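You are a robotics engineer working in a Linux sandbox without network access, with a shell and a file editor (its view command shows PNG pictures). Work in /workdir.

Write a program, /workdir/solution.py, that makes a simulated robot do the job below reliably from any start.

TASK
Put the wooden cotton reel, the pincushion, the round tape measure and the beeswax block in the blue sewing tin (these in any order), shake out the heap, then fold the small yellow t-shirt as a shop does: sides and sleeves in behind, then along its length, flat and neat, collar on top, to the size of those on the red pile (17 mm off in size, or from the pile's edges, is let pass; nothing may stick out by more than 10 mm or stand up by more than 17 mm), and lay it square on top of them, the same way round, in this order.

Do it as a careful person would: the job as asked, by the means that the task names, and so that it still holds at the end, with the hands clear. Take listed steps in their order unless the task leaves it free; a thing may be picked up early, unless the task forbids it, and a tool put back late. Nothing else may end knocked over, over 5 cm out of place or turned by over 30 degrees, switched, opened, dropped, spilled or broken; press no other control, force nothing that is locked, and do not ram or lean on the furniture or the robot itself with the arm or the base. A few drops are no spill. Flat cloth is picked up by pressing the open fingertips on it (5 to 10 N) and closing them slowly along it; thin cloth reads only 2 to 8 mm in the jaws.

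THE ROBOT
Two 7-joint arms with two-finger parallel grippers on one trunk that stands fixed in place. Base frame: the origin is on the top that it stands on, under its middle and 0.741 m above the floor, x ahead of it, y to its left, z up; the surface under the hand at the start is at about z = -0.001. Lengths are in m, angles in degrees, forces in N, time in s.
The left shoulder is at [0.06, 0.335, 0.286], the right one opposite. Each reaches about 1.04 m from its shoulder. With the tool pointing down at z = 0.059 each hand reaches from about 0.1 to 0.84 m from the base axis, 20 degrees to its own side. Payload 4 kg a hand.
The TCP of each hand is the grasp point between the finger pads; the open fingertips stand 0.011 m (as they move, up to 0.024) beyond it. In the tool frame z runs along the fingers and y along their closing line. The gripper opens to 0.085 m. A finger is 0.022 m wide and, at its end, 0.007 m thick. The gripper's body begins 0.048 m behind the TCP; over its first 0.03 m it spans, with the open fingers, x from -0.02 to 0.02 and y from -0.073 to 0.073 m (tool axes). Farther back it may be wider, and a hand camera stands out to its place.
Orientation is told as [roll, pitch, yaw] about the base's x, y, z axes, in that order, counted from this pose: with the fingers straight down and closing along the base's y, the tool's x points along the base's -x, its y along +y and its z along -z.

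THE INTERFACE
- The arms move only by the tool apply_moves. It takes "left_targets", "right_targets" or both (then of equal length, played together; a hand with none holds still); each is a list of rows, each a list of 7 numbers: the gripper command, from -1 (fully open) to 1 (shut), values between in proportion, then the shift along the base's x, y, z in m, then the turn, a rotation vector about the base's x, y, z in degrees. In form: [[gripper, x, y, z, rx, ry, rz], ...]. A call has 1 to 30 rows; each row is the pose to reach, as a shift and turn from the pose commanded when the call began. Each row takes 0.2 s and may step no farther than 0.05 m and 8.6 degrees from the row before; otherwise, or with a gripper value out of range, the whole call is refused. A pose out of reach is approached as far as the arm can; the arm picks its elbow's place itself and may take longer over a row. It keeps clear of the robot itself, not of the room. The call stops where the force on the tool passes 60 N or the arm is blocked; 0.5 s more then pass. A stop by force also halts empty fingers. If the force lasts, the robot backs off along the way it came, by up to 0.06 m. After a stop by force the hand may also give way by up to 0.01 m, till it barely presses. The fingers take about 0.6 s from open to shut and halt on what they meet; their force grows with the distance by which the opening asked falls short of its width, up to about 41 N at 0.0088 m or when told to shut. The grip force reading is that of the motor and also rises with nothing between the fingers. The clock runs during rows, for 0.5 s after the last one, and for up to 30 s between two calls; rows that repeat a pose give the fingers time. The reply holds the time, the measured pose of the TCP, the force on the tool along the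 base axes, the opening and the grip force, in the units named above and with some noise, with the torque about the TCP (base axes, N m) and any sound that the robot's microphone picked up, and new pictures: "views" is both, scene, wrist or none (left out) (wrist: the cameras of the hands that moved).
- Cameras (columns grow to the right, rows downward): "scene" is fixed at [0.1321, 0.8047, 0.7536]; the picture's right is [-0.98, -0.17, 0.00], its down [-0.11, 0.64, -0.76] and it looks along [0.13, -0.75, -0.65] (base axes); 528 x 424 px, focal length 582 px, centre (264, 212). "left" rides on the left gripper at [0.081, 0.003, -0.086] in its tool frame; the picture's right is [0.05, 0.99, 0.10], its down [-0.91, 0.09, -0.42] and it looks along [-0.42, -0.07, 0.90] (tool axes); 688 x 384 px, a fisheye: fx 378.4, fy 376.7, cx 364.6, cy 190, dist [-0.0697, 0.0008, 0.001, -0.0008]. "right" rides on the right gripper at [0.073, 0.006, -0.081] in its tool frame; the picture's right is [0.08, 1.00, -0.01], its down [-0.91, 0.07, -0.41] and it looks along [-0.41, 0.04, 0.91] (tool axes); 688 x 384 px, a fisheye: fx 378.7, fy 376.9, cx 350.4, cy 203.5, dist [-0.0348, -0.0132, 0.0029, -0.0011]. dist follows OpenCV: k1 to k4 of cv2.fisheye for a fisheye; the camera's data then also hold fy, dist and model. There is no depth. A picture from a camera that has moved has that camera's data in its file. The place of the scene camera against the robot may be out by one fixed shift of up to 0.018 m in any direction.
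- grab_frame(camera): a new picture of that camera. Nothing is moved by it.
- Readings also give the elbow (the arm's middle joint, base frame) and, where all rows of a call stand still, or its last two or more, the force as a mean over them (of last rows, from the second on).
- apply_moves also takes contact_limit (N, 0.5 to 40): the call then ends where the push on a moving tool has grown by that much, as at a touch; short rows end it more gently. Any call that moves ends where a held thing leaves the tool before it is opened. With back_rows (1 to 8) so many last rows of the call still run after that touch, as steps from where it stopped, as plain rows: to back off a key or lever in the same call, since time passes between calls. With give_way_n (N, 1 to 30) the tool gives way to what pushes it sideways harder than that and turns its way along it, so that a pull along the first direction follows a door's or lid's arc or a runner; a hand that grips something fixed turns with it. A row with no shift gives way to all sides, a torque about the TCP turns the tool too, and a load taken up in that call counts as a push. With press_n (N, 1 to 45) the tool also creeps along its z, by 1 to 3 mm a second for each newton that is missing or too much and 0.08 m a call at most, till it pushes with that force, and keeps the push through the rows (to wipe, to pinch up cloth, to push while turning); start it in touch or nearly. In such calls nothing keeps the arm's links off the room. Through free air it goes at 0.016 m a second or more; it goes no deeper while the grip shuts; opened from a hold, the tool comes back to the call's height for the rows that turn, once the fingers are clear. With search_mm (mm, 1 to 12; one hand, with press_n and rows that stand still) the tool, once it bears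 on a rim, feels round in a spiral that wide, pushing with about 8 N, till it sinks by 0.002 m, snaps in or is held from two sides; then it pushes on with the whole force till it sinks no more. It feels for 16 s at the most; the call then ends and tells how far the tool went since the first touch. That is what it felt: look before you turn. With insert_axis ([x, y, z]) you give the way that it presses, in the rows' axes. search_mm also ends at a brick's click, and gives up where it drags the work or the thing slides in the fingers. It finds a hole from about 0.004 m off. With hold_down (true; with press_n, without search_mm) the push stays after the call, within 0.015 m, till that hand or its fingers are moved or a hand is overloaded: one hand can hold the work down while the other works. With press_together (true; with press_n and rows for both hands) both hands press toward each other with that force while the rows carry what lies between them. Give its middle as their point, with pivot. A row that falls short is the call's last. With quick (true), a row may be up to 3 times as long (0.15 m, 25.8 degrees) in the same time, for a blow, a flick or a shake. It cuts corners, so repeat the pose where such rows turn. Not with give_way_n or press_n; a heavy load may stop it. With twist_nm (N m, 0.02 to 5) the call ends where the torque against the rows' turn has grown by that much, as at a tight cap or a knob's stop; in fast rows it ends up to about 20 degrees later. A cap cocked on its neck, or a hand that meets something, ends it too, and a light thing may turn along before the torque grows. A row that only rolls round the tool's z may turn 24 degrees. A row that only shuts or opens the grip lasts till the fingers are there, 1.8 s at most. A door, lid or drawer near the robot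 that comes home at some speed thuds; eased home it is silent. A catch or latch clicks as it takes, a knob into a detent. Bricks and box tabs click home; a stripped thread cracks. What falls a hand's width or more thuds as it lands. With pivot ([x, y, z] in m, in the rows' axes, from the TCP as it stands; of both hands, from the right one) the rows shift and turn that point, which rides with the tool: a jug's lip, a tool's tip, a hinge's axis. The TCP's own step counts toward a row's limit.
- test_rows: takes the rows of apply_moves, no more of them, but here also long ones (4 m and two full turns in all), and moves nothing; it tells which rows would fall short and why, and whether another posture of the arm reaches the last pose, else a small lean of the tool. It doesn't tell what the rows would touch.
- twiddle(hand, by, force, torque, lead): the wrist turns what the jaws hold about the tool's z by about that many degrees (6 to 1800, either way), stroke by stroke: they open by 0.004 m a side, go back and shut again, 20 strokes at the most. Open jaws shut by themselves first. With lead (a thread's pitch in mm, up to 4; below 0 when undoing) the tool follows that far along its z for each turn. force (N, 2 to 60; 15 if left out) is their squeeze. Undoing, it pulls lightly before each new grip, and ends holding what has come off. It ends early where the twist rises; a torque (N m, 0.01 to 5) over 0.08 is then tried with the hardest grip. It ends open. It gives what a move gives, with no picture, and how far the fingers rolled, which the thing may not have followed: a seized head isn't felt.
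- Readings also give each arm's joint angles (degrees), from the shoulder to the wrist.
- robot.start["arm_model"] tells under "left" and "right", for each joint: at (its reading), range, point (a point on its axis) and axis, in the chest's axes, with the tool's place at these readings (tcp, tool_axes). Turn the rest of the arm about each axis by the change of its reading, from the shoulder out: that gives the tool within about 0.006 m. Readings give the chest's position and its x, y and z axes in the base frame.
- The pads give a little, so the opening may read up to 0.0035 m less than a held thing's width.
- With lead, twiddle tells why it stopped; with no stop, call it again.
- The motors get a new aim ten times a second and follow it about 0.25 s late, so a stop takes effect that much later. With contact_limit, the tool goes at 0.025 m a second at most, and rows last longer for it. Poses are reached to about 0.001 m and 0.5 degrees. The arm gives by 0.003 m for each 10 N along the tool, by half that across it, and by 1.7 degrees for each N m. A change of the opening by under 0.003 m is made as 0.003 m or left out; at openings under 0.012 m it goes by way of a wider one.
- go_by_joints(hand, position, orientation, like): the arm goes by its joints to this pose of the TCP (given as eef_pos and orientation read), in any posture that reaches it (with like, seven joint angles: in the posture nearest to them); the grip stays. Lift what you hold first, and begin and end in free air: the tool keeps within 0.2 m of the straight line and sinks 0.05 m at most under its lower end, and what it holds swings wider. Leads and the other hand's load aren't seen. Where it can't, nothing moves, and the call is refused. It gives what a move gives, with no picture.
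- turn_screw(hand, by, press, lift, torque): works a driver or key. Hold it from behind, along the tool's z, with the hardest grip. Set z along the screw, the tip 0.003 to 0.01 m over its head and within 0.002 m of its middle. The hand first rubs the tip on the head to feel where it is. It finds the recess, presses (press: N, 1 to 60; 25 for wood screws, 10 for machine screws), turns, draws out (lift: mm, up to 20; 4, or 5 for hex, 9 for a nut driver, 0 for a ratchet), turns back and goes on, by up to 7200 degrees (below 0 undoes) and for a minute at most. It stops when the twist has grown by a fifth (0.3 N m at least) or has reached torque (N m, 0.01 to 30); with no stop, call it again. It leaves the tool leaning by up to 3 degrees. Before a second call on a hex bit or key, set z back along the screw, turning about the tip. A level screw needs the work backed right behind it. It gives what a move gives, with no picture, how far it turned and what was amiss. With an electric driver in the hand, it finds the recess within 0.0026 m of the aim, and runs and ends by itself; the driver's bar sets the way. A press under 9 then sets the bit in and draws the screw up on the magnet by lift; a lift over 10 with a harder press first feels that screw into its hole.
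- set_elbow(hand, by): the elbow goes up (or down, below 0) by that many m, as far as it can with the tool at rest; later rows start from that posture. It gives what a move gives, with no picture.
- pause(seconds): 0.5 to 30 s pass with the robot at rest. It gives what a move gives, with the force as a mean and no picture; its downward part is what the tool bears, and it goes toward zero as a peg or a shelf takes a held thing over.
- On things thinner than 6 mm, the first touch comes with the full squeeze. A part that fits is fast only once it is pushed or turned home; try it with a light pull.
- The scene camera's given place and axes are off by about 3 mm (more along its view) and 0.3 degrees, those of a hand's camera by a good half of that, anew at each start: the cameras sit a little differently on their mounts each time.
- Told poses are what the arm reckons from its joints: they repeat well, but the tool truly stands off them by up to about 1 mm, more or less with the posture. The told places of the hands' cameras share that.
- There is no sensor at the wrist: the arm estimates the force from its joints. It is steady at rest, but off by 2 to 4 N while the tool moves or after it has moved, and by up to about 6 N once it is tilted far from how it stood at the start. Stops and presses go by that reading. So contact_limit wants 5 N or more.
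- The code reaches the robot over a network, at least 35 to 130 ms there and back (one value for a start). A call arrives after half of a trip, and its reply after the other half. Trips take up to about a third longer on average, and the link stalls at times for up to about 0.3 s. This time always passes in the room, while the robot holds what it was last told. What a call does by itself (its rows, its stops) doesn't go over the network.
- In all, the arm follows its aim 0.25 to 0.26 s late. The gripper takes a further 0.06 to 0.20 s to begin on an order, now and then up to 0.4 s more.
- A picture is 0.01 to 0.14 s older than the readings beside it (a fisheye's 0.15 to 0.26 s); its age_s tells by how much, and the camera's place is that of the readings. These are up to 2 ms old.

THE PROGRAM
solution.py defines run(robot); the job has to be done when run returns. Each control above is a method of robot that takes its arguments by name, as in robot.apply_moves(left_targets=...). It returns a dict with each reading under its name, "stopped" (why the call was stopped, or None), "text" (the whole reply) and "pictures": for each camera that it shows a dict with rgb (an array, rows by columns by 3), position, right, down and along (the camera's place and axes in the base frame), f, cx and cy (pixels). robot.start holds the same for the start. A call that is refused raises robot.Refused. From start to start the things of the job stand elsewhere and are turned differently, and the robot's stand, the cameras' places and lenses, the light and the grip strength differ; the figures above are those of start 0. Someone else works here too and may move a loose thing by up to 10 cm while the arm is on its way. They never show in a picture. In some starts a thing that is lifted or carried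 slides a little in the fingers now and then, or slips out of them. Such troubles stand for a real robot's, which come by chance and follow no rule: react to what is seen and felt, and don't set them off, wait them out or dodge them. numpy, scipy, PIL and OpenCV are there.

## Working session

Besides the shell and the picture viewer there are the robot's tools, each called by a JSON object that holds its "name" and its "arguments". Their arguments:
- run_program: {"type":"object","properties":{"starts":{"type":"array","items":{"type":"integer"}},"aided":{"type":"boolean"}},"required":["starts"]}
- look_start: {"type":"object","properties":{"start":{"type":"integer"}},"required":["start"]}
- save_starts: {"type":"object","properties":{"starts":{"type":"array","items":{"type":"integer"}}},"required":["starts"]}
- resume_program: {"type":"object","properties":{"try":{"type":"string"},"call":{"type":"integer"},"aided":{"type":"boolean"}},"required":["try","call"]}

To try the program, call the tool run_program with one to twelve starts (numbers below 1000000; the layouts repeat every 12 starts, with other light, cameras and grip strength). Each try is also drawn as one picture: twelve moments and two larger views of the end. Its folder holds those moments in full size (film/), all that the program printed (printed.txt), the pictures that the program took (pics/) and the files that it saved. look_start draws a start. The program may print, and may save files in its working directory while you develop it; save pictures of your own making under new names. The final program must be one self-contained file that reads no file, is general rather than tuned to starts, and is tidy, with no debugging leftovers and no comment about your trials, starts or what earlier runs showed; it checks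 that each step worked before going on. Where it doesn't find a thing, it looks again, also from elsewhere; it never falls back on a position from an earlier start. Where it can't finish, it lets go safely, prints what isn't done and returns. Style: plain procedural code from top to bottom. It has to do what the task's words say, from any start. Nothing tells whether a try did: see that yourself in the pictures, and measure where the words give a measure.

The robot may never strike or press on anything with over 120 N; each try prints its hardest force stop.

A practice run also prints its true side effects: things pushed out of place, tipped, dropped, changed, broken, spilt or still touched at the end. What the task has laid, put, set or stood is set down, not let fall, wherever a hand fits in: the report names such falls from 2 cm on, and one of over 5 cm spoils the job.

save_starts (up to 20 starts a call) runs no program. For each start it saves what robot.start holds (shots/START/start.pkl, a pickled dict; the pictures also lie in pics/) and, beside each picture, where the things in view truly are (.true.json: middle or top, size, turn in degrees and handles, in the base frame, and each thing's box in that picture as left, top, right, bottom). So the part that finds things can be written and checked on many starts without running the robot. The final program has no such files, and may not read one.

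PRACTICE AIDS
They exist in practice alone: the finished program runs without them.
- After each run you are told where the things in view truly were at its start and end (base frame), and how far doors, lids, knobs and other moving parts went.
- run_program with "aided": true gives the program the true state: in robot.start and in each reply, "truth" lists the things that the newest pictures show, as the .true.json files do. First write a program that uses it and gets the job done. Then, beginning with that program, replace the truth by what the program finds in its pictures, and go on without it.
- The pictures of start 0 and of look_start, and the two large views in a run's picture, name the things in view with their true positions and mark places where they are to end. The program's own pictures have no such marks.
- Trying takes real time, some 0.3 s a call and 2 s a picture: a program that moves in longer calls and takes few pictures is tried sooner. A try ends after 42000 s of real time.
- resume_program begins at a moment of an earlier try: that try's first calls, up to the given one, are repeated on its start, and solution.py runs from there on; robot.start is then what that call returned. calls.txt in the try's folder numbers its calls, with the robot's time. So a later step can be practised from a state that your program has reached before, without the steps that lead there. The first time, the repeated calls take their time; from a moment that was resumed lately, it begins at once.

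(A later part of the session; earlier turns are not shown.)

```bash
cd /workdir; cat dev/a_motion.py
```

```text
import contextlib
import itertools

import cv2
import numpy as np
from scipy import ndimage
from scipy.sparse import csgraph
from scipy.spatial.transform import Rotation

HANDS = ('left', 'right')
OTHER = {'left': 'right', 'right': 'left'}
UP = np.array([0.0, 0.0, 1.0])
WIDEST = 0.085                      # opening of the jaws
FINGER = 0.022                      # width of a finger
TIP = 0.024                         # from the TCP to the shut fingertips
WRIST = 0.31                        # from the wrist joint to the TCP
UPPER_ARM, FOREARM = 0.421, 0.314
TABLE = (1.45, 0.80)                # along the back wall, and out from it
SHELF_DEPTH, SHELF_HEIGHT = 0.34, 0.785
BRACKET_HEIGHT = 0.655
UNDER_LAMP = 0.712                  # how high above the table an elbow may be below the shelf's front
BARRED = 1000.0                     # the cost of what can't be done

st = {}                             # the robot, its newest readings and what has been found
chance = np.random.default_rng(0)   # for the search of ways through the joints


class Failed(Exception):
    """A step could not be done."""


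def expect(true, trouble):
    if not true:
        raise Failed(trouble)


# ---------------------------------------------------------------- geometry

def length(v):
    return np.linalg.norm(v, axis=-1)


def unit(v):
    return np.asarray(v, float) / (np.linalg.norm(v, axis=-1, keepdims=True) + 1e-12)


def heading(degrees):
    a = np.radians(degrees)
    return np.stack([np.cos(a), np.sin(a), 0 * a], -1)


def bearing(v):
    return np.degrees(np.arctan2(v[..., 1], v[..., 0]))


def wrap(degrees, period=360.0):
    return (degrees + period / 2) % period - period / 2


def at(point, height=0.0):
    """The place at this height above the table."""
    return np.array([point[0], point[1], st['table_z'] + height])


def turn(vector):
    return Rotation.from_rotvec(vector, degrees=True).as_matrix()


def turn_between(first, second):
    return Rotation.from_matrix(second @ first.T).as_rotvec(degrees=True)


def tool(facing, lean=0.0, toward=0.0):
    """Tool axes: fingers down with the camera on the side `facing`, then leant to point `toward`."""
    return turn(lean * heading(toward - 90)) @ np.column_stack([heading(facing), heading(facing - 90), -UP])


def into(frame, points):
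    """Points of the base frame as seen from a frame (x, y, yaw) on the table."""
    return (np.asarray(points)[..., :2] - frame[:2]) @ heading(frame[2] + np.array([0, 90]))[:, :2].T


def out_of(frame, points, height=0.0):
    """Points given in a frame (x, y, yaw) on the table, as places in the base frame."""
    return at(frame, height) + np.asarray(points, float) @ heading(frame[2] + np.array([0, 90]))


def placed(frames, points):
    """Where points given in a frame lie, for any number of frames."""
    x, y = heading(frames[..., None, 2])[..., :2], heading(frames[..., None, 2] + 90)[..., :2]
    return frames[..., None, :2] + points[:, :1] * x + points[:, 1:] * y


def shifted(frame, x, y=0.0, yaw=0.0):
    return np.r_[out_of(frame, (x, y))[:2], frame[2] + yaw]


def lattice(low, high, count=8):
    return np.reshape(np.stack(np.meshgrid(*np.linspace(low, high, count).T), -1), (-1, 2))


def patch(frame, low, high, height=0.0):
    """Places that cover a rectangle given in a frame."""
    return out_of(frame, lattice(low, high), height)


def footprint(size, count=8):
    """So many places along each side of a rectangle."""
    corners = np.array([(1, 1), (-1, 1), (-1, -1), (1, -1)]) * size[:2] / 2
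    return np.linspace(corners, np.roll(corners, 1, 0), count, endpoint=False).reshape(-1, 2)


def beside(frame, size, points):
    """How far points lie outside a rectangle; below zero inside it."""
    out = np.abs(into(frame, points)) - np.array(size[:2]) / 2
    return length(np.maximum(out, 0)) + np.minimum(out.max(-1), 0)


def lack(value, wanted, scale):
    """A cost that grows as a value falls short of what is wanted."""
    return (np.maximum(wanted - value, 0) / scale) ** 2


# ---------------------------------------------------------------- the arms' model

def pose(hand):
    """The place of the fingertips and the tool's axes."""
    axes = Rotation.from_euler('xyz', st['now'][hand + '_orientation'], degrees=True).as_matrix() @ tool(180)
    return st['now'][hand + '_eef_pos'] + TIP * axes[:, 2], axes


def joints(hand):
    return np.array(st['now'][hand + '_joint angles'], float)


def holds(hand):
    return st['gap'][hand] == 0


def shoulder(hand):
    return st['arm'][hand]['shoulder']


def read_arms(start):
    st['arm'] = {}
    for hand in HANDS:
        arm = st['arm'][hand] = {key: np.array(value, float) for key, value in start['arm_model'][hand].items()}
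        points = np.vstack([arm['point'], arm['tcp'] + TIP * arm['tool_axes'][2]]) + start['chest position']
        arm.update(foot=points[0], link=np.diff(points, axis=0), shoulder=np.r_[points[0, :2], points[1, 2]],
                   side=0, stoop=-90, cross=np.cross(np.eye(3), unit(arm['axis'])[:, None]))


def mind_lamp(table_z):
    """Where an upright upper arm would touch the lamp, keep it stooped to the side on which it is."""
    for hand, arm in st['arm'].items():
        headroom = (table_z + UNDER_LAMP - shoulder(hand)[2]) / UPPER_ARM
        if headroom < 0.998 and into(st['table'], shoulder(hand))[1] < SHELF_DEPTH + 0.12:
            arm.update(side=np.sign(joints(hand)[1]), stoop=np.degrees(np.arccos(headroom)))
        else:
            arm.update(side=0, stoop=-90)


def kinematics(hand, q):
    """Fingertips, tool axes, and a point and the direction of each joint's axis, for any number of postures."""
    arm = st['arm'][hand]
    a = np.radians(q - arm['at'])[..., None, None]
    turns = np.eye(3) + np.sin(a) * arm['cross'] + (1 - np.cos(a)) * (arm['cross'] @ arm['cross'])
    for i in range(1, 7):
        turns[..., i, :, :] = turns[..., i - 1, :, :] @ turns[..., i, :, :]
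    links = (turns @ arm['link'][..., None])[..., 0]
    ends = arm['foot'] + np.cumsum(links, -2)
    return ends[..., 6, :], turns[..., 6, :, :] @ arm['tool_axes'].T, ends - links, (turns @ arm['axis'][..., None])[..., 0]


def settle(hand, q, tip, axes, free=np.ones(7)):
    """Joint angles for poses by the least change from q, as the arm finds them, and whether they get there."""
    for _ in range(9):
        now, now_axes, points, directions = kinematics(hand, q)
        spin = axes @ np.swapaxes(now_axes, -1, -2)
        error = np.concatenate([tip - now, 0.5 * (spin - np.swapaxes(spin, -1, -2))[..., [2, 0, 1], [1, 2, 0]]], -1)
        there = (np.abs(error).max(-1) < 0.001) & (np.trace(spin, axis1=-1, axis2=-2) > 2)
        if there.all():
            break
        columns = np.concatenate([np.cross(directions, now[..., None, :] - points), directions], -1) * free[:, None]
        square = np.swapaxes(columns, -1, -2) @ columns + 1e-5 * np.eye(6)
        change = np.degrees(columns @ np.linalg.solve(square, error[..., None]))[..., 0]
        q = q + change * np.minimum(1, 25 / (np.abs(change).max(-1, keepdims=True) + 1e-9))
    return q, there


def postures(hand, tip, axes, twist):
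    """Elbow-up joint angles for a row of poses, with the upper arm twisted as given, and whether they get there."""
    wrist = tip - (TIP + WRIST) * axes[:, :, 2] - shoulder(hand)
    span = np.clip(length(wrist), 0.2, 0.73)
    lift = np.arccos((UPPER_ARM ** 2 + span ** 2 - FOREARM ** 2) / (2 * UPPER_ARM * span))
    q = np.zeros((len(axes), 7))
    q[:, 0] = bearing(wrist) * st['arm'][hand]['axis'][0, 2]
    q[:, 1] = np.degrees(np.arccos(unit(wrist)[:, 2]) - lift)
    q[:, 3] = np.degrees(np.arccos((span ** 2 - UPPER_ARM ** 2 - FOREARM ** 2) / (2 * UPPER_ARM * FOREARM)))
    _, straight, _, directions = kinematics(hand, q)
    m = np.swapaxes(straight, 1, 2) @ axes
    angles = np.degrees([np.arctan2(m[:, 1, 2], m[:, 0, 2]), np.arccos(np.clip(m[:, 2, 2], -1, 1)), np.arctan2(m[:, 2, 1], -m[:, 2, 0])]).T
    angles = np.where(np.abs(angles[:, :1]) > 110, wrap(angles * [1, -1, 1] + [180, 0, 180]), angles)
    q[:, 4:] = angles * np.sign((directions[:, 4:] @ straight)[:, [0, 1, 2], [2, 1, 2]])
    for part in (0.5, 1):
        q[:, 2] = part * twist
        q, there = settle(hand, q, tip, axes, free=np.array([1, 1, 0, 1, 1, 1, 1]))
    q = np.where(st['arm'][hand]['side'] * q[:, 1:2] < 0, q * [1, -1, 1, 1, 1, 1, 1] + [180, 0, 180, 0, 0, 0, 0], q)
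    return wrap(q), there


def joint_room(hand, q):
    """Degrees to the nearest end of a joint, to a nearly straight elbow or to the lamp."""
    arm = st['arm'][hand]
    ends = np.minimum(q - arm['range'][:, 0], arm['range'][:, 1] - q).min(-1)
    return np.minimum.reduce([ends, np.abs(q[..., 3]) - 10, arm['side'] * q[..., 1] - arm['stoop']])


def arm_balls(hand, q):
    """The arm as balls (x, y, z, radius): pedestal, upper arm, forearm, hand and fingers."""
    tip, axes, points, _ = kinematics(hand, q)
    top, elbow, wrist, gap = shoulder(hand), points[..., 3:4, :], points[..., 5:6, :], st['gap'][hand]
    parts = [(0, 0, -0.274, 0.045), (0, 0, -0.224, 0.042), (0, 0, -0.174, 0.042), (0, 0, -0.129, 0.042),
             (0.055, 0.02, -0.184, 0.03), (0.055, -0.02, -0.184, 0.03), (0.083, 0, -0.117, 0.024), (-0.045, 0, -0.144, 0.02)]
    for side in (-1, 1):
        parts += [(0, side * (0.035 + 0.22 * gap), -0.09, 0.02), (0, side * (0.015 + gap / 2), -0.052, 0.016),
                  (0, side * (0.004 + gap / 2), -0.019, 0.011)]
    parts = np.array(parts)
    centres = np.concatenate([top + 0 * elbow - np.array([0.25, 0.19, 0.13, 0.07, 0])[:, None] * UP,
                              top + np.linspace(0.2, 1, 5)[:, None] * (elbow - top),
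                              elbow + np.linspace(0.25, 1, 4)[:, None] * (wrist - elbow),
                              tip[..., None, :] + parts[:, :3] @ np.swapaxes(axes, -1, -2)], -2)
    radii = np.r_[[0.05] * 4, 0.068, 0.058, 0.05, 0.05, 0.055, 0.062, 0.054, 0.046, 0.045, 0.052, parts[:, 3]]
    return np.concatenate([centres, radii[:, None] + 0 * centres[..., :1]], -1)


def ball_gap(some, others):
    a, b = some[..., :3], others[..., :3]
    squares = (a * a).sum(-1)[..., None] + (b * b).sum(-1)[..., None, :] - 2 * a @ np.swapaxes(b, -1, -2)
    return (np.sqrt(np.abs(squares)) - some[..., None, 3] - others[..., None, :, 3]).min((-1, -2))


MAST = np.array([(0, 0, 0.03, 0.055), (0.025, 0, 0.09, 0.038), (-0.05, 0, 0.105, 0.035), (-0.085, 0, 0.11, 0.035)]
                + [(-0.005 - 0.2 * z, 0, 0.11 + z, 0.02) for z in np.arange(0.03, 0.9, 0.03)])


def room_gap(balls):
    """The least distance of an arm from the walls, the shelf, the table, what stands on it and its own pedestal."""
    moving = balls[..., 5:, :]
    along, out = np.moveaxis(into(st['table'], moving), -1, 0)
    height, radius = moving[..., 2] - st['table_z'], moving[..., 3]
    shelf = np.hypot(np.maximum(out - SHELF_DEPTH, 0), np.maximum(SHELF_HEIGHT - height, 0))
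    shelf[..., :6] += 0.02          # the elbow passes under it even at its highest
    strut = BRACKET_HEIGHT + (SHELF_HEIGHT - BRACKET_HEIGHT) * out / 0.28
    bracket = np.hypot(np.minimum(np.abs(along - 0.015), np.abs(along - TABLE[0] + 0.015)),
                       np.maximum.reduce([0.9 * (strut - height), out - 0.28, 0 * out]))
    gaps = [along, out, shelf, bracket]
    for frame, size in st['boxes'].values():
        gaps.append(np.hypot(np.maximum(beside(frame, size, moving), 0), np.maximum(height - size[2], 0)))
    return np.minimum.reduce([(np.minimum.reduce(gaps) - radius).min(-1), (height - radius)[..., :-6].min(-1),
                              ball_gap(moving, MAST), ball_gap(balls[..., 15:, :], balls[..., :7, :])])


# ---------------------------------------------------------------- planning

LEANS = np.array([np.zeros(3)] + [lean * heading(side) for lean in (8, 16, 25, 35, 46, 58, 72, 86) for side in range(0, 360, 30)])


def cut_up(paths, step, swing):
    """Each hand's waypoints (place, axes, a size) with so many put between that no step or turn is too large."""
    result = {hand: [path[0]] for hand, path in paths.items()}
    for k in range(1, max(map(len, paths.values()))):
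        legs = {hand: (result[hand][-1], path[min(k, len(path) - 1)]) for hand, path in paths.items()}
        turns = {hand: turn_between(a[1], b[1]) for hand, (a, b) in legs.items()}
        count = int(np.ceil(max(max(length(b[0] - a[0]) / step, length(turns[hand]) / swing, 1) for hand, (a, b) in legs.items())))
        for hand, (a, b) in legs.items():
            result[hand] += [(a[0] + f * (b[0] - a[0]), turn(f * turns[hand]) @ a[1], (1 - f) * abs(a[2]) + f * abs(b[2]))
                             for f in np.arange(1, count) / count] + [b]
    return result


def strain(hand, q, there, other):
    """The cost of postures: it grows near joint ends, near the room and near the other arm's balls."""
    balls = arm_balls(hand, q)
    gap, room = np.minimum(room_gap(balls), ball_gap(balls, other)), joint_room(hand, q)
    return lack(gap, 0.03, 0.01) + lack(room, 15, 6) + lack(np.abs(q[..., 5]), 20, 12) + BARRED * (~there | (gap < 0.004) | (room < 2.5))


def best_leans(hand, nodes, others, anew):
    """The cheapest way to lean one tool along its nodes (place, axes, lean allowed): cost, axes and postures.

    An allowance below zero keeps the closing line level, so that both fingertips touch together.
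    """
    layers = []
    for (tip, wanted, slack), other in zip(nodes, others):
        leans = LEANS[(length(LEANS) <= abs(slack) + 0.5) & ((slack > 0) | (np.abs(LEANS[:, 0]) < 0.1))]
        axes, own = wanted @ turn(leans), 2 * (length(leans) / max(abs(slack), 1)) ** 2
        if layers:
            swing = length(layers[-1][0][:, None, :, 2] - axes[:, :, 2])
            total = cost[:, None] + 8 * swing ** 2 + (swing / 0.45) ** 6
            back = total.argmin(0)
            q, there = settle(hand, layers[-1][1][back], tip, axes)
            cost = total.min(0) + own + strain(hand, q, there, other) + (np.abs(q - layers[-1][1][back]).max(1) / 40) ** 4
        elif anew:
            twist = np.repeat([0, 25, -25, 55, -55], len(axes))
            axes, back = np.tile(axes, (5, 1, 1)), None
            q, there = postures(hand, tip, axes, twist)
            cost = np.tile(own, 5) + (twist / 60) ** 2 + strain(hand, q, there, other)
        else:
            axes, q, back, cost = pose(hand)[1][None], joints(hand)[None], None, np.zeros(1)
        layers.append((axes, q, back))
    best, chosen = cost.argmin(), []
    for axes, q, back in layers[::-1]:
        chosen.insert(0, (axes[best], q[best]))
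        best = None if back is None else back[best]
    return cost.min(), [axes for axes, _ in chosen], np.array([q for _, q in chosen])


def plan(paths, anew=False):
    """Leans and postures for waypoints (place, axes, lean allowed); `anew` leaves the first posture free."""
    nodes = cut_up(paths, 0.09, 30)
    count = len(next(iter(nodes.values())))
    balls = {hand: [arm_balls(hand, joints(hand))[:5 if hand in paths or anew and not holds(hand) else None]] * count
             for hand in HANDS}
    result = {'cost': {}, 'path': {}, 'q': {}}
    for hand in list(paths) * len(paths):
        result['cost'][hand], axes, result['q'][hand] = best_leans(hand, nodes[hand], balls[OTHER[hand]], anew)
        result['path'][hand] = [(node[0] + FINGER / 2 * abs(a[2, 0]) * UP, a) for node, a in zip(nodes[hand], axes)]
        balls[hand] = arm_balls(hand, result['q'][hand])
    halfway = [arm_balls(hand, (q[1:] + q[:-1]) / 2) for hand, q in result['q'].items()]
    crossing = len(halfway) == 2 and (ball_gap(*halfway) < 0).any()
    return dict(result, cost=sum(result['cost'].values()) + BARRED * crossing)


def cheapest(plans, good=0):
    """The cheapest of some plans, or the first that is good enough."""
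    best = {'cost': np.inf}
    for one in plans:
        best = min(best, one, key=lambda one: one['cost'])
        if best['cost'] < good:
            break
    return best


def dearer(one, by):
    return dict(one, cost=one['cost'] + by)


def half_turned(path):
    return [(tip, axes * [-1, -1, 1], slack) for tip, axes, slack in path]


def plan_either_way(paths, gap):
    """The best plan from a free posture for jaws open this wide, with each tool as given or half a turn round."""
    gaps, st['gap'] = st['gap'], dict(st['gap'], **dict.fromkeys(paths, gap))
    choices = [[(plan({hand: way}, True)['cost'], hand, way) for way in (path, half_turned(path))] for hand, path in paths.items()]
    best = {'cost': np.inf}
    for choice in sorted(itertools.product(*choices), key=lambda choice: sum(c[0] for c in choice)):
        if sum(c[0] for c in choice) < best['cost'] - 1:
            best = cheapest([best, plan({hand: way for _, hand, way in choice}, True)])
    st['gap'] = gaps
    return dict(best, gap=gap)


# ---------------------------------------------------------------- moving

def command(name, **arguments):
    try:
        st['now'] = getattr(st['robot'], name)(**arguments)
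    except st['robot'].Refused as refusal:
        raise Failed('a move is refused: %s' % refusal) from refusal
    return st['now']


def jaw(hand):
    return st['now'][hand + '_finger_gap']


def grip_value(gap):
    return float(np.clip(1 - 2 * gap / WIDEST, -1, 1))


def check_rows(rows):
    """Refuse rows in which an arm would fall short or come to touch something."""
    balls = {hand: arm_balls(hand, joints(hand)) for hand in HANDS}
    for hand in rows:
        angles = [joints(hand)]
        for tip, axes, _ in rows[hand][1:]:
            q, there = settle(hand, angles[-1], tip, axes)
            if not there or joint_room(hand, q) < -2:
                raise Failed('the %s arm does not reach' % hand)
            angles.append(q)
        balls[hand] = arm_balls(hand, np.array(angles))
    gaps = np.minimum.reduce([room_gap(balls[hand]) for hand in rows] + [ball_gap(*balls.values())])
    if gaps.min() < min(0, gaps[0]) - 0.004:
        raise Failed('an arm has no room for its move')


def move(paths, pace=0.045, rest=0, **options):
    """Go along waypoints (fingertips, axes, opening; None keeps one), `pace` metres a row; False if stopped."""
    full = {}
    for hand, path in paths.items():
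        full[hand] = [(*pose(hand), st['gap'][hand])]
        for given in path:
            full[hand].append(tuple(old if new is None else new for old, new in zip(full[hand][-1], (*given, None, None))))
    rows = cut_up(full, pace, 24 if options.get('quick') else 8)
    check_rows(rows)
    rows = {hand: [(tip - TIP * axes[:, 2], axes, gap) for tip, axes, gap in row + row[-1:] * rest] for hand, row in rows.items()}
    for first in range(0, len(next(iter(rows.values()))) - 1, 30):
        targets = {}
        for hand, row in rows.items():
            (origin, origin_axes, _), *part = row[first:first + 31]
            targets[hand + '_targets'] = [[grip_value(gap), *(p - origin), *turn_between(origin_axes, axes)] for p, axes, gap in part]
            st['gap'][hand] = float(part[-1][2])
        if command('apply_moves', **targets, **options)['stopped']:
            return False
    return True


def upright(hand):
    """The tool's axes without its lean."""
    axes = pose(hand)[1]
    return turn(unit(np.cross(axes[:, 2], -UP)) * np.degrees(np.arccos(np.clip(-axes[2, 2], -1, 1)))) @ axes


def carry(paths, **options):
    """Go along waypoints (fingertips, axes, lean allowed), leaning the tools as the arms need."""
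    best = plan({hand: [(pose(hand)[0], upright(hand), 90)] + path for hand, path in paths.items()})
    return move({hand: path[1:] for hand, path in best['path'].items()}, **options)


def follow(paths, pace=0.045):
    """Go along planned waypoints, with other leans if the arms have come to stand otherwise than planned."""
    try:
        return move(paths, pace)
    except Failed:
        return carry({hand: [(*waypoint, 35) for waypoint in path] for hand, path in paths.items()}, pace=pace)


def joint_line(first, second):
    return np.linspace(first, second, 3 + int(np.abs(second - first)[:6].max() / 4 + abs(second - first)[6] / 20))[1:-1]


def is_free(hand, q, other, floor):
    """Which postures keep the least gap and the hand's least height given in `floor`."""
    balls = arm_balls(hand, q)
    return (np.minimum(room_gap(balls), ball_gap(balls, other)) >= floor[0]) & ((balls[:, 13:, 2] - balls[:, 13:, 3]).min(1) >= floor[1])


def drawn_in(hand, q, less=0):
    """A posture with the forearm pointing about as in q and the hand close to the pedestal, or some degrees less so."""
    toward = q[0] - q[2]
    twist = np.copysign(135, q[2] - toward) * (st['arm'][hand]['side'] > 0)
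    return np.array([np.clip(toward + twist, -170, 170), 20 if twist else less - 18, twist, 120, -twist / 9, 78 - less, q[6]])


def joint_route(hand, goal):
    """Postures that lead to the goal by straight lines in the joints; None if no way is found."""
    now = joints(hand)
    other = arm_balls(OTHER[hand], joints(OTHER[hand]))
    ends = arm_balls(hand, np.array([now, goal]))
    if min(ball_gap(ends[1], other), room_gap(ends[1]), joint_room(hand, goal)) < 0:
        return None
    floor = (min(0.014, room_gap(ends).min(), ball_gap(ends, other).min()) - 0.002,
             min(st['table_z'] + 0.14, (ends[:, 13:, 2] - ends[:, 13:, 3]).min()) - 0.01)
    scatter = np.linspace(4, 45, 240)[:, None] * [1, 0.6, 1, 0.6, 0.5, 0.6, 0.3]
    vias = now + np.clip(chance.uniform(-0.3, 1.3, (len(scatter), 1)), 0, 1) * (goal - now) + chance.normal(0, scatter)
    vias[:100:4] = [drawn_in(hand, via) for via in vias[:100:4]] + chance.normal(0, scatter[:100:4])
    nodes = np.vstack([now, goal, vias[(joint_room(hand, vias) > 4) & is_free(hand, vias, other, floor)]])
    costs = np.abs(nodes[:, None] - nodes).max(2) + 15
    for _ in range(1500):
        route, onward = [0], csgraph.dijkstra(costs, indices=1, return_predecessors=True)[1]
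        if onward[0] < 0:
            break
        while route[-1] != 1 and is_free(hand, joint_line(nodes[route[-1]], nodes[onward[route[-1]]]), other, floor).all():
            route.append(onward[route[-1]])
        if route[-1] == 1:
            return list(nodes[route[1:]])
        blocked = [route[-1], onward[route[-1]]]
        costs[blocked] += 4
        costs[blocked, blocked[::-1]] = np.inf
    return None


def go_to_posture(hand, goal):
    """Take an empty hand through free air to these joint angles; False if no way is found."""
    route = joint_route(hand, goal) if np.abs(goal - joints(hand)).max() > 1 else []
    while route:
        tip, axes, _, _ = kinematics(hand, route[0])
        orientation = Rotation.from_matrix(axes @ tool(180).T).as_euler('xyz', degrees=True)
        try:
            command('go_by_joints', hand=hand, position=(tip - TIP * axes[:, 2]).tolist(),
                    orientation=orientation.tolist(), like=route[0].tolist())
        except Failed:
            if np.abs(route[0] - joints(hand)).max() < 15:
                return False
            route.insert(0, (route[0] + joints(hand)) / 2)
            continue
        if st['now']['stopped']:
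            raise Failed('the %s arm was stopped on its way' % hand)
        route.pop(0)
    return route is not None


def make_way(hand, balls):
    """Park an empty hand well clear of these balls, unless it is so already; False if no way is found."""
    if holds(hand) or ball_gap(arm_balls(hand, joints(hand))[6:], balls) > 0.035:
        return True
    side, far, high, twist = np.transpose([*itertools.product(range(-170, 171, 10), (0.23, 0.28, 0.35, 0.45), (0.17, 0.3),
                                                              (0, 45, -45) if st['arm'][hand]['side'] else (0,))])
    tips = at(shoulder(hand)) + far[:, None] * heading(side) + high[:, None] * UP
    q, there = postures(hand, tips, np.array([tool(s) for s in side]), twist)
    q[:, 6] = np.clip(joints(hand)[6], -150, 150)
    cost = (strain(hand, q, there, arm_balls(OTHER[hand], joints(OTHER[hand]))) + np.abs(q - joints(hand)).max(1) / 30
            + lack(ball_gap(arm_balls(hand, q)[:, 6:], balls), 0.08, 0.015))
    return any(go_to_posture(hand, q[i]) for i in np.argsort(cost)[:24:3] if cost[i] < BARRED)


def begin(best):
    """Take the empty hands to where a plan begins, and an idle hand out of its way."""
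    def arrive(hand):
        if hand in best['q']:
            return go_to_posture(hand, best['q'][hand][0])
        return make_way(hand, arm_balls(OTHER[hand], best['q'][OTHER[hand]]).reshape(-1, 4))

    expect(best['cost'] < BARRED, 'the arms do not reach')
    if any(st['gap'][hand] > best.get('gap', WIDEST) + 0.004 for hand in best['q']):
        move({hand: [(None, None, best['gap'])] for hand in best['q']})
    order = sorted(HANDS, key=lambda hand: hand in best['q'])
    for first, second in (order, order, order[::-1]) * 2:
        there = arrive(first)
        if arrive(second) and (there or arrive(first)):
            return
        for hand in (hand for hand in (second, first, second) if not holds(hand)):
            any(go_to_posture(hand, drawn_in(hand, part * joints(hand), less)) for part in (1, 0.5, 0) for less in (0, 10, 20))
    raise Failed('the arms find no way')
```

```bash
cd /workdir; cat dev/b_vision.py dev/c_room.py
```

```text
# ---------------------------------------------------------------- pictures

CELL, REACH = 0.002, 0.4            # a pixel of a map of the table, and how far a map reaches from its middle


def project(picture, points):
    """Where points of the base frame lie in a hand camera's picture."""
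    offset = np.asarray(points) - picture['position']
    x, y, z = offset @ picture['right'], offset @ picture['down'], offset @ picture['along']
    radius = np.hypot(x, y) + 1e-9
    angle = np.minimum(np.arctan2(radius, z), 1.35)
    scale = angle * np.polyval([*picture['dist'][::-1], 1], angle * angle) / radius
    return np.stack([picture['cx'] + picture['f'] * x * scale, picture['cy'] + picture['fy'] * y * scale], -1)


def rays(picture, pixels):
    """The directions in which a hand camera sees these pixels."""
    flat = (np.asarray(pixels, float) - [picture['cx'], picture['cy']]) / [picture['f'], picture['fy']]
    angle = length(flat)
    for _ in range(8):
        angle = length(flat) / np.polyval([*picture['dist'][::-1], 1], angle * angle)
    across = unit(flat) @ np.array([picture['right'], picture['down']])
    return across * np.sin(angle)[..., None] + np.cos(angle)[..., None] * picture['along']


def on_level(picture, pixels, height):
    """Where these pixels lie if they are at this height above the table."""
    directions = rays(picture, pixels)
    return picture['position'] + directions * (st['table_z'] + height - picture['position'][2]) / np.minimum(directions[..., 2:], -0.01)


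def robot_in(picture, hand):
    """The pixels that the robot's own parts hide."""
    hidden = np.zeros(picture['rgb'].shape[:2], np.uint8)
    tip, axes = pose(hand)
    half = jaw(hand) / 2
    for side in (-1, 1):
        finger = [(x, side * y, z) for x in (-0.014, 0.014) for y, z in
                  ((half - 0.002, 0.002), (half + 0.01, 0.002), (half - 0.002, -0.055), (half + 0.024, -0.05))]
        knuckle = [(x, side * y, z) for x in (-0.022, 0.022) for y, z in
                   ((half - 0.002, -0.04), (half + 0.022, -0.04), (0, -0.1), (half + 0.035, -0.1))]
        for part in (finger, knuckle):
            cv2.fillConvexPoly(hidden, cv2.convexHull(project(picture, tip + part @ axes.T).astype(np.int32)), 1)
    links = [arm_balls(hand, joints(hand))[:12], arm_balls(OTHER[hand], joints(OTHER[hand]))]
    balls = np.vstack([MAST, *links, *((link[1:] + link[:-1]) / 2 for link in links)])
    sight = unit(balls[:, :3] - picture['position'])
    across = unit(np.cross(sight, [0.3, 0.5, 0.8]))
    rings = heading(np.arange(0, 360, 30))[:, :2] @ np.stack([across, np.cross(sight, across)], 1)
    for ring in project(picture, balls[:, None, :3] + rings * (balls[:, None, 3:] + 0.008))[sight @ picture['along'] > 0.2]:
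        cv2.fillConvexPoly(hidden, ring.astype(np.int32), 1)
    return hidden > 0


def look(hand):
    """A new picture from a hand's camera."""
    picture = dict(st['robot'].grab_frame(camera=hand)['pictures'][hand], hand=hand)
    picture['hidden'] = robot_in(picture, hand)
    return picture


def colours(picture):
    return np.moveaxis(cv2.GaussianBlur(picture['rgb'].astype(np.float32), (0, 0), 0.8) + 1, -1, 0)


def yellowness(picture):
    red, green, blue = colours(picture)
    return (np.minimum(red, green) - blue - 0.5 * np.maximum(0.7 * red - green, 0)) / (np.maximum(red, green) + 40)


def redness(picture):
    red, green, _ = colours(picture)
    return 4 * (red - green) / (red + green)


def greenness(picture):
    red, green, blue = colours(picture)
    return 2.5 * (green - (red + blue) / 2 - np.maximum(np.maximum(red, blue) - green, 0)) / green


def blueness(picture):
    red, green, blue = colours(picture)
    return 3 * (blue - np.maximum(red, green)) / blue


def whiteness(picture):
    return colours(picture).min(0) / 100 - 0.8


def creaminess(picture):
    red, green, blue = colours(picture)
    return np.minimum(red, green) / 100 - 0.7 - np.maximum(blue - green, 0) / 50


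def not_table(picture):
    return 3 * np.maximum.reduce([redness(picture), blueness(picture), 3 * yellowness(picture) - 0.4]) - 0.3


def grid(reach, cell):
    steps = cell * np.arange(-round(reach / cell), round(reach / cell) + 1)
    return np.stack(np.meshgrid(steps, steps, indexing='ij'), -1)


def sample(picture, values, points):
    """The values that a picture has at a grid of points, and how well it shows each of them."""
    pixels = project(picture, points).astype(np.float32)
    clear = cv2.distanceTransform(np.pad(~picture['hidden'][1:-1, 1:-1], 1).astype(np.uint8), cv2.DIST_L2, 3)
    steep = np.clip(unit(picture['position'] - points)[..., 2], 0, 1)
    weight = cv2.remap(np.clip((clear - 1) / 10, 0, 1), pixels, None, cv2.INTER_LINEAR) * steep ** 6
    return cv2.remap(values.astype(np.float32), pixels, None, cv2.INTER_LINEAR), weight


def from_above(pictures, measure, frame, reach, height):
    """A map round a frame of what `measure` finds in the pictures, and where the map is known."""
    points = out_of(frame, grid(reach, CELL), height)
    values, weights = np.moveaxis([sample(picture, measure(picture), points) for picture in pictures], 1, 0)
    return (values * weights).sum(0) / (weights.sum(0) + 1e-9), weights.sum(0) > 1e-4


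def read_cameras(start):
    """Each hand camera's data in its tool's frame, counted from the fingertips."""
    st['camera'] = {}
    for hand in HANDS:
        picture, (tip, axes) = start['pictures'][hand], pose(hand)
        st['camera'][hand] = dict(picture, position=(picture['position'] - tip) @ axes,
                                  **{key: picture[key] @ axes for key in ('right', 'down', 'along')})


def in_sight(hand, q, points):
    """For each posture, which points the camera would see above the fingers and past the other arm and the mast."""
    camera, (tip, axes, _, _) = st['camera'][hand], kinematics(hand, q)
    pixels = project(camera, (points - tip[:, None]) @ axes)
    lowest = project(camera, [0.014, 0, 0])[1] - 6
    framed = (pixels > 8).all(-1) & (pixels < [camera['rgb'].shape[1] - 8, lowest]).all(-1)
    eye = (tip + axes @ camera['position'])[:, None]
    balls = np.vstack([MAST, arm_balls(OTHER[hand], joints(OTHER[hand])), arm_balls(hand, joints(hand))[:5]])
    to_balls, sight = balls[:, :3] - eye, points - eye
    along = np.clip(unit(sight) @ np.swapaxes(to_balls, 1, 2), 0, length(sight)[..., None])
    return framed & ((to_balls ** 2).sum(-1)[:, None] - along ** 2 > (balls[:, 3] + 0.012) ** 2).all(-1), sight


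def view(points, heights=(0.42, 0.52, 0.6), most=2, enough=0.98, steep=1):
    """Pictures by the empty hands that together show these points; with more `steep`, from straighter above."""
    pictures, wanted = [], np.ones(len(points), bool)
    while len(pictures) < most and wanted.mean() > 1 - enough:
        middle, choices = points[wanted].mean(0), []
        aside = np.vstack([np.zeros(3), *(far * heading(np.arange(0, 360, 45)) for far in (0.1, 0.22))])
        eyes = np.array([at(middle + shift, height) for shift in aside for height in heights for _ in range(12)])
        for hand in (hand for hand in HANDS if not holds(hand)):
            camera, other = st['camera'][hand], arm_balls(OTHER[hand], joints(OTHER[hand]))
            axes = np.tile([tool(facing) for facing in st['table'][2] + np.arange(0, 360, 30)], (len(eyes) // 12, 1, 1))
            swing = np.cross(axes @ rays(camera, [camera['cx'], 0.68 * camera['cy']]), unit(middle - eyes))
            axes = turn(unit(swing) * np.degrees(np.arcsin(length(swing)))[:, None]) @ axes
            q, there = postures(hand, eyes - axes @ camera['position'], axes, 0)
            cost = strain(hand, q, there, other) + np.abs(q - joints(hand)).max(1) / 60
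            q, cost = np.vstack([joints(hand), q[cost < BARRED]]), np.r_[-1, cost[cost < BARRED]]
            seen, sight = in_sight(hand, q, points)
            cost += 40 * (1 - seen * np.abs(unit(sight)[..., 2]) ** steep)[:, wanted].mean(1) + 10 * length(sight).mean(1)
            for i in np.argsort(cost)[:24]:
                direct = is_free(hand, joint_line(joints(hand), q[i]), other, (0, 0)).all()
                choices.append((cost[i] - 6 * direct, hand, q[i], seen[i]))
        for _, hand, q, seen in sorted(choices, key=lambda choice: choice[0]):
            if pictures and not (seen & wanted).any():
                return pictures
            if go_to_posture(hand, q):
                break
        pictures.append(look(hand))
        wanted &= ~in_sight(hand, joints(hand)[None], points)[0][0]
    return pictures


def side_by_side(points):
    """Three pictures of these points, taken by one hand from the corners of a small triangle."""
    pictures = view(points, (0.4, 0.46), most=1, steep=5)
    hand = pictures[0]['hand']
    tip, axes = pose(hand)
    ways = [plan({hand: [(tip + 0.08 * way, axes, 0) for way in (0, heading(side), heading(side + 60))]}) for side in range(0, 360, 30)]
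    best = cheapest([dearer(way, 200 * (~in_sight(hand, way['q'][hand], points)[0]).mean()) for way in ways])
    for waypoint in best['path'][hand][1:]:
        move({hand: [waypoint]}, rest=1)
        pictures.append(look(hand))
    return pictures


def blurred(image, width):
    return cv2.GaussianBlur(image, (0, 0), width)


def agreement(pictures, points):
    """How well the fine pattern of some pictures agrees at a grid of points, from -1 to 1."""
    grains = []
    for picture in pictures:
        values, weight = sample(picture, np.log(picture['rgb'] + 20.0) * [1, 1, 0.3], points)
        grain = blurred(values, 0.9) - blurred(values, 5)
        grains.append((grain, np.sqrt(blurred((grain ** 2).sum(2), 5) + 1e-9), blurred(np.float32(weight > 0.1), 5) > 0.97))
    total, count = 0, 1e-3
    for (a, a_size, a_seen), (b, b_size, b_seen) in itertools.combinations(grains, 2):
        total, count = total + blurred((a * b).sum(2), 5) / (a_size * b_size) * (a_seen & b_seen), count + (a_seen & b_seen)
    return blurred(total / count, 2)


def relief(pictures, frame, reach, heights):
    """A map round a frame of the height at which the pictures agree best, and where it can be believed."""
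    scores = np.array([agreement(pictures, out_of(frame, grid(reach, CELL / 2), height))[::2, ::2] for height in heights])
    found = heights[scores.argmax(0)]
    return found, (scores.max(0) > 0.55) & (ndimage.morphological_gradient(found, 3) < 0.0065)


def disc(radius):
    return cv2.getStructuringElement(cv2.MORPH_ELLIPSE, (2 * radius + 1, 2 * radius + 1))


def outline_of(mask):
    """The outline of a map's largest blob, anticlockwise from above, in the map's frame; None if there is none."""
    contours, _ = cv2.findContours(mask.astype(np.uint8), cv2.RETR_EXTERNAL, cv2.CHAIN_APPROX_NONE)
    if not contours:
        return None
    return (max(contours, key=cv2.contourArea)[:, 0, ::-1] - (len(mask) - 1) / 2) * CELL


def area(outline):
    return cv2.contourArea(outline.astype(np.float32))


def filled(outline, reach=REACH):
    mask = np.zeros((int(2 * reach / CELL + 1.5),) * 2, np.uint8)
    return cv2.fillPoly(mask, [np.round((np.asarray(outline)[:, ::-1] + reach) / CELL).astype(np.int32)], 1) > 0


def overlap(first, second):
    """The share that two outlines have in common."""
    first, second = filled(first), filled(second)
    return (first & second).sum() / max((first | second).sum(), 1)


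def best_fit(outline, shape, most):
    """The frame, turned by no more than `most`, in which an outline is most like a shape."""
    middle, own = (grid(REACH, CELL)[filled(points)].mean(0) for points in (outline, shape))
    frames = (shifted(np.r_[middle, yaw], *-own) for yaw in range(-most, most + 1, 3))
    return max(frames, key=lambda frame: overlap(into(frame, outline), shape))


def likeness(outline, shape):
    return overlap(into(best_fit(outline, shape, 24), outline), shape)


# ---------------------------------------------------------------- finding things

BOARD = (0.29, 0.19, 0.011)         # sizes: length, width, height
TIN, TIN_FLOOR, TIN_FULL = (0.17, 0.14, 0.035), 0.004, 0.046
PILE = (0.22, 0.182, 0.042)
BASKET = (0.3, 0.23, 0.085)
SIZES = {'pincushion': (0.048, 0.048, 0.04), 'tape measure': (0.05, 0.05, 0.018),
         'reel': (0.032, 0.032, 0.042), 'beeswax': (0.045, 0.028, 0.02)}

# How each thing looks from above: length, width, corner radius and height of its outline, and its colour.
LOOKS = {'board': (0.285, 0.185, 0, 0.011, not_table),
         'tin': (0.167, 0.137, 0.012, 0.033, blueness), 'pile': (0.206, 0.178, 0.012, 0.038, redness),
         'basket': (0.296, 0.226, 0.025, 0.075, not_table), 'pincushion': (0.048, 0.048, 0.024, 0.024, greenness),
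         'tape measure': (0.05, 0.05, 0.025, 0.018, whiteness), 'reel': (0.032, 0.032, 0.016, 0.042, creaminess),
         'beeswax': (0.045, 0.028, 0.002, 0.02, creaminess)}
SURE, LIKELY = 0.72, 0.55           # the least score of a match that is believed, and of one for a thing that has tipped over


def level(points):
    """The height of the highest surface under some places: the table's, the board's or the pile's."""
    return max(size[2] * float(np.min(beside(st[name], size, points)) < 0) for name, size in (('board', BOARD), ('pile', PILE)))


def free_room(points, but=None):
    """How far places on the table lie from its edges, the robot's feet and what stands on it."""
    along, out = np.moveaxis(into(st['table'], points), -1, 0)
    gaps = [along, out, TABLE[0] - along, TABLE[1] - out, length(points[..., :2]) - 0.05]
    gaps += [length(points[..., :2] - shoulder(hand)[:2]) - 0.055 for hand in HANDS]
    return np.min(gaps + [beside(*box, points) for name, box in st['boxes'].items() if name != but], 0)


def edge_directions(image, faint):
    """Cosine and sine of twice the direction of the edges in a map, fading where they are faint."""
    x, y = np.gradient(image, axis=(0, 1))
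    return np.dstack([(x * x - y * y).sum(2), 2 * (x * y).sum(2)]) / ((x * x + y * y).sum(2, keepdims=True) + faint ** 2)


def template(name, yaw, cell):
    long, wide, corner, _, _ = LOOKS[name]
    cells = grid(np.hypot(long, wide) / 2 + 2 * cell, cell)
    out = (beside(np.array([0, 0, yaw]), (long - 2 * corner, wide - 2 * corner), cells) - corner) / cell
    rim, inside, round_it = np.exp(-2 * out ** 2), out < 0, (out > 0) & (out < 0.1 * wide / cell)
    return np.dstack([edge_directions(out[..., None], 0.1) * rim[..., None] / rim.sum(),
                      0.6 * inside / inside.sum() - 0.4 * round_it / round_it.sum()]).astype(np.float32)


def find(pictures, name, near, reach, base=0.0, but=()):
    """The best match for a thing within reach of a place and outside some boxes: its frame and how good it is."""
    long, wide, corner, height, colour = LOOKS[name]
    frame, cell = np.r_[near[:2], 0], max(long / 24, 0.002)
    yaws = np.arange(0, 180, 5.0) if 2 * corner < long else np.zeros(1)
    while True:
        half = np.hypot(long, wide) / 2 + 2 * cell
        points, total, weights = out_of(frame, grid(half + reach, cell), base + height), 0, 1e-4
        for picture in pictures:
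            layers = np.dstack([np.log(picture['rgb'] + 40.0), np.clip(colour(picture), 0, 1)])
            values, weight = sample(picture, cv2.GaussianBlur(layers, (0, 0), np.clip(350 * cell, 1, 5)), points)
            weight = cv2.erode(weight, disc(1))[..., None]
            features = np.dstack([edge_directions(values[..., :3], 0.03 + 6 * min(cell, 0.01)), values[..., 3]])
            total, weights = total + weight * features, weights + weight
        total[beside(shifted(st['table'], TABLE[0] / 2, TABLE[1] / 2), TABLE, points) > 0.02] = 0
        for box in but:
            total[beside(*box, points) < 0] = 0
        features = (total / weights).astype(np.float32)
        scores = np.array([cv2.matchTemplate(features, template(name, yaw, cell), cv2.TM_CCORR) for yaw in yaws])
        k, *spot = np.unravel_index(scores.argmax(), scores.shape)
        frame = np.r_[out_of(frame, (np.array(spot) - (len(scores[k]) - 1) / 2) * cell)[:2], frame[2] + yaws[k]]
        if cell < max(0.0011, long / 160):
            return frame, scores.max()
        reach, cell = 1.5 * cell, cell / 2.6
        yaws = np.degrees(2 * cell / long) * np.arange(-4, 5) if len(yaws) > 1 else yaws


def find_table(pictures):
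    """The table's frame, in the corner of the two walls, from the edges of its green top."""
    rims = [np.zeros((0, 2))]
    for picture in pictures:
        red, green, blue = colours(picture)
        top = cv2.morphologyEx(((green > 1.13 * red) & (green > 1.08 * blue) & (green > 40)).astype(np.uint8), cv2.MORPH_OPEN, disc(2))
        contours, _ = cv2.findContours(top, cv2.RETR_EXTERNAL, cv2.CHAIN_APPROX_NONE)
        rims += [on_level(picture, contour[:, 0], 0)[:, :2] for contour in contours if cv2.contourArea(contour) > 3000]
    rim = np.vstack(rims)
    if len(rim) < 300:
        raise Failed('the table is not to be seen')
    angles = np.arange(-45, 45, 0.25)
    ahead = rim @ heading(angles)[:, :2].T
    at_wall = np.abs(ahead - np.percentile(ahead, 98, axis=0)) < 0.006
    best = at_wall.sum(0).argmax()
    left = heading(angles[best] + 90)
    right_wall = min(np.percentile(rim @ left[:2], 0.5) - 0.008, shoulder('right') @ left - 0.1)
    corner = (np.median(ahead[at_wall[:, best], best]) + 0.008) * heading(angles[best]) + right_wall * left
    st['table'] = np.r_[corner[:2], angles[best] + 90]


def find_furnishings(pictures):
    """Find the board with the tin, the pile and the baskets; False if one of them is in doubt."""
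    middle = out_of(st['table'], np.array(TABLE) / 2)
    st['tin'], tin = find(pictures, 'tin', middle, 0.7, BOARD[2])
    st['board'], board = find(pictures, 'board', st['tin'], 0.15)
    st['pile'], pile = find(pictures, 'pile', middle, 0.7, but=[(st['board'], BOARD)])
    st['boxes'], scores = {'pile': (st['pile'], PILE)}, [tin, board, pile]
    for name in ('one basket', 'other basket'):
        frame, score = find(pictures, 'basket', middle, 0.7, but=[(st['board'], BOARD), *st['boxes'].values()])
        st['boxes'][name] = (frame, BASKET)
        scores.append(score)
    return min(scores) > SURE


def feel_table():
    """Find the table's height by resting the fingertips on a bare place."""
    spots = patch(st['table'], (0.2, 0.14), (1.25, 0.38))
    off_board = beside(st['board'], BOARD, spots)
    spots = spots[np.argsort(lack(np.minimum(free_room(spots), off_board), 0.07, 0.03) + off_board)[:4]]
    best = cheapest([plan({hand: [(spot + up * UP, upright(hand), slack) for up, slack in ((0.15, 25), (0.07, 8), (0, 0))]}, True)
                     for spot in spots for hand in HANDS])
    begin(best)
    (hand, (above, _, (spot, axes))), = best['path'].items()
    move({hand: [(spot + 0.016 * UP, axes, 0.02)]})
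    for _ in range(8):
        before = pose(hand)[0][2]
        command('apply_moves', **{hand + '_targets': [[grip_value(0.02), 0, 0, 0, 0, 0, 0]] * 12}, press_n=7)
        if before - pose(hand)[0][2] < 0.002:
            st['table_z'] = pose(hand)[0][2]
            mind_lamp(st['table_z'])
            return move({hand: [above]})
    raise Failed('the table is not to be felt')


def survey():
    start = st['robot'].start
    pictures = [dict(start['pictures'][hand], hidden=robot_in(start['pictures'][hand], hand)) for hand in HANDS]
    find_table(pictures)
    mind_lamp(st['table_z'] - 0.007)
    for parts in (2, 4):
        for low, high in itertools.pairwise(np.linspace(0.05, TABLE[0] - 0.05, parts + 1)):
            points = patch(st['table'], (low, 0.1), (high, 0.68), 0.04)
            pictures += view(points, heights=(0.45, 0.55, 0.62), most=2, enough=0.88)
            find_table(pictures)
        if find_furnishings(pictures):
            return feel_table()
    raise Failed('the tin, the pile or a basket is not to be seen')
```

View /workdir/runs/064_start2015/film.png

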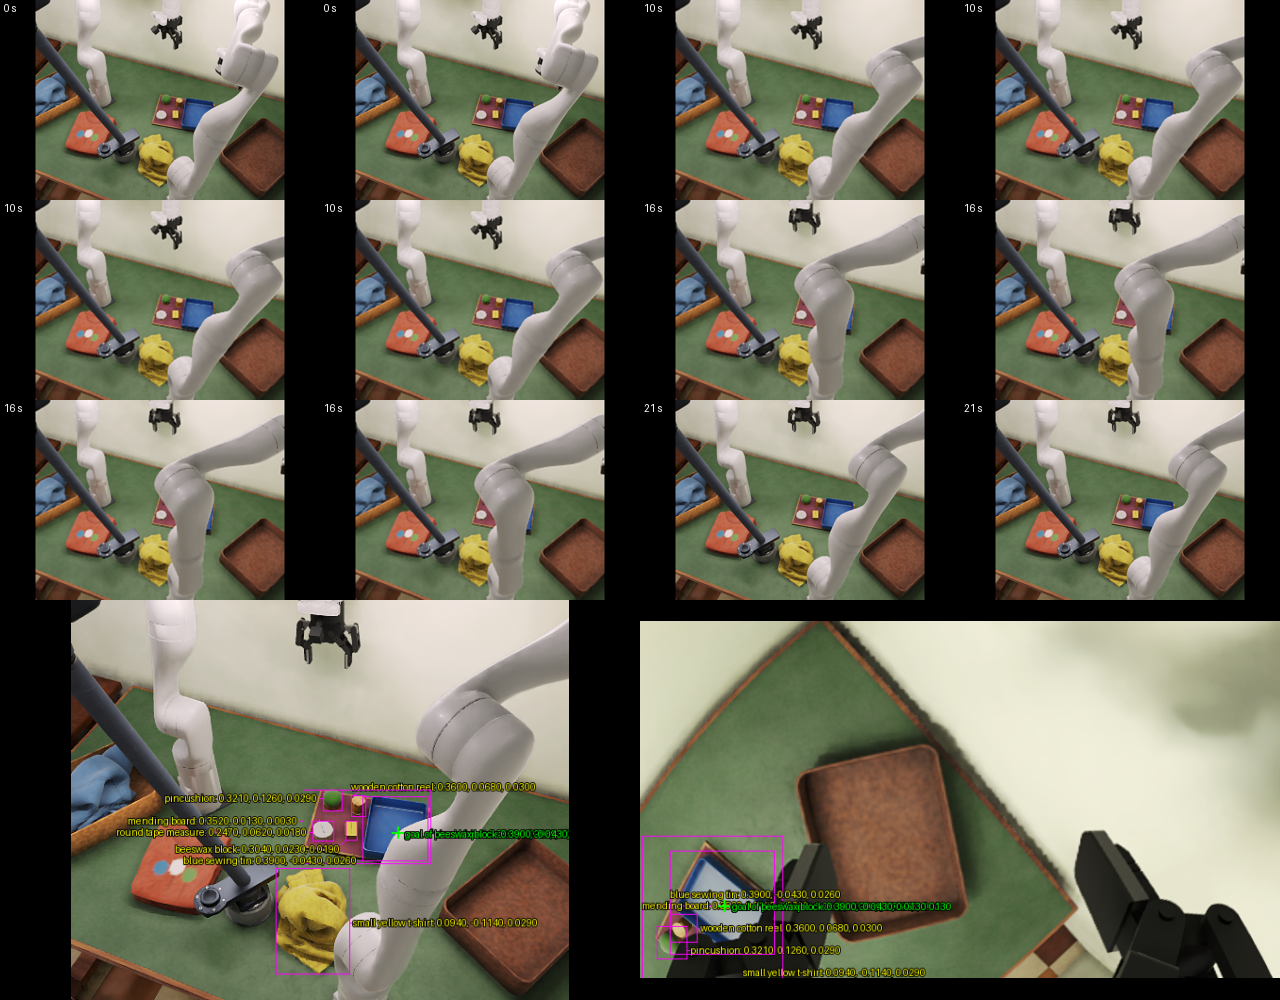

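{"name": "save_starts", "arguments": {"starts": [2015]}}

```text
shots/2015: start.pkl, pics/000_scene.true.json, pics/000_right.true.json, pics/000_left.true.json
```

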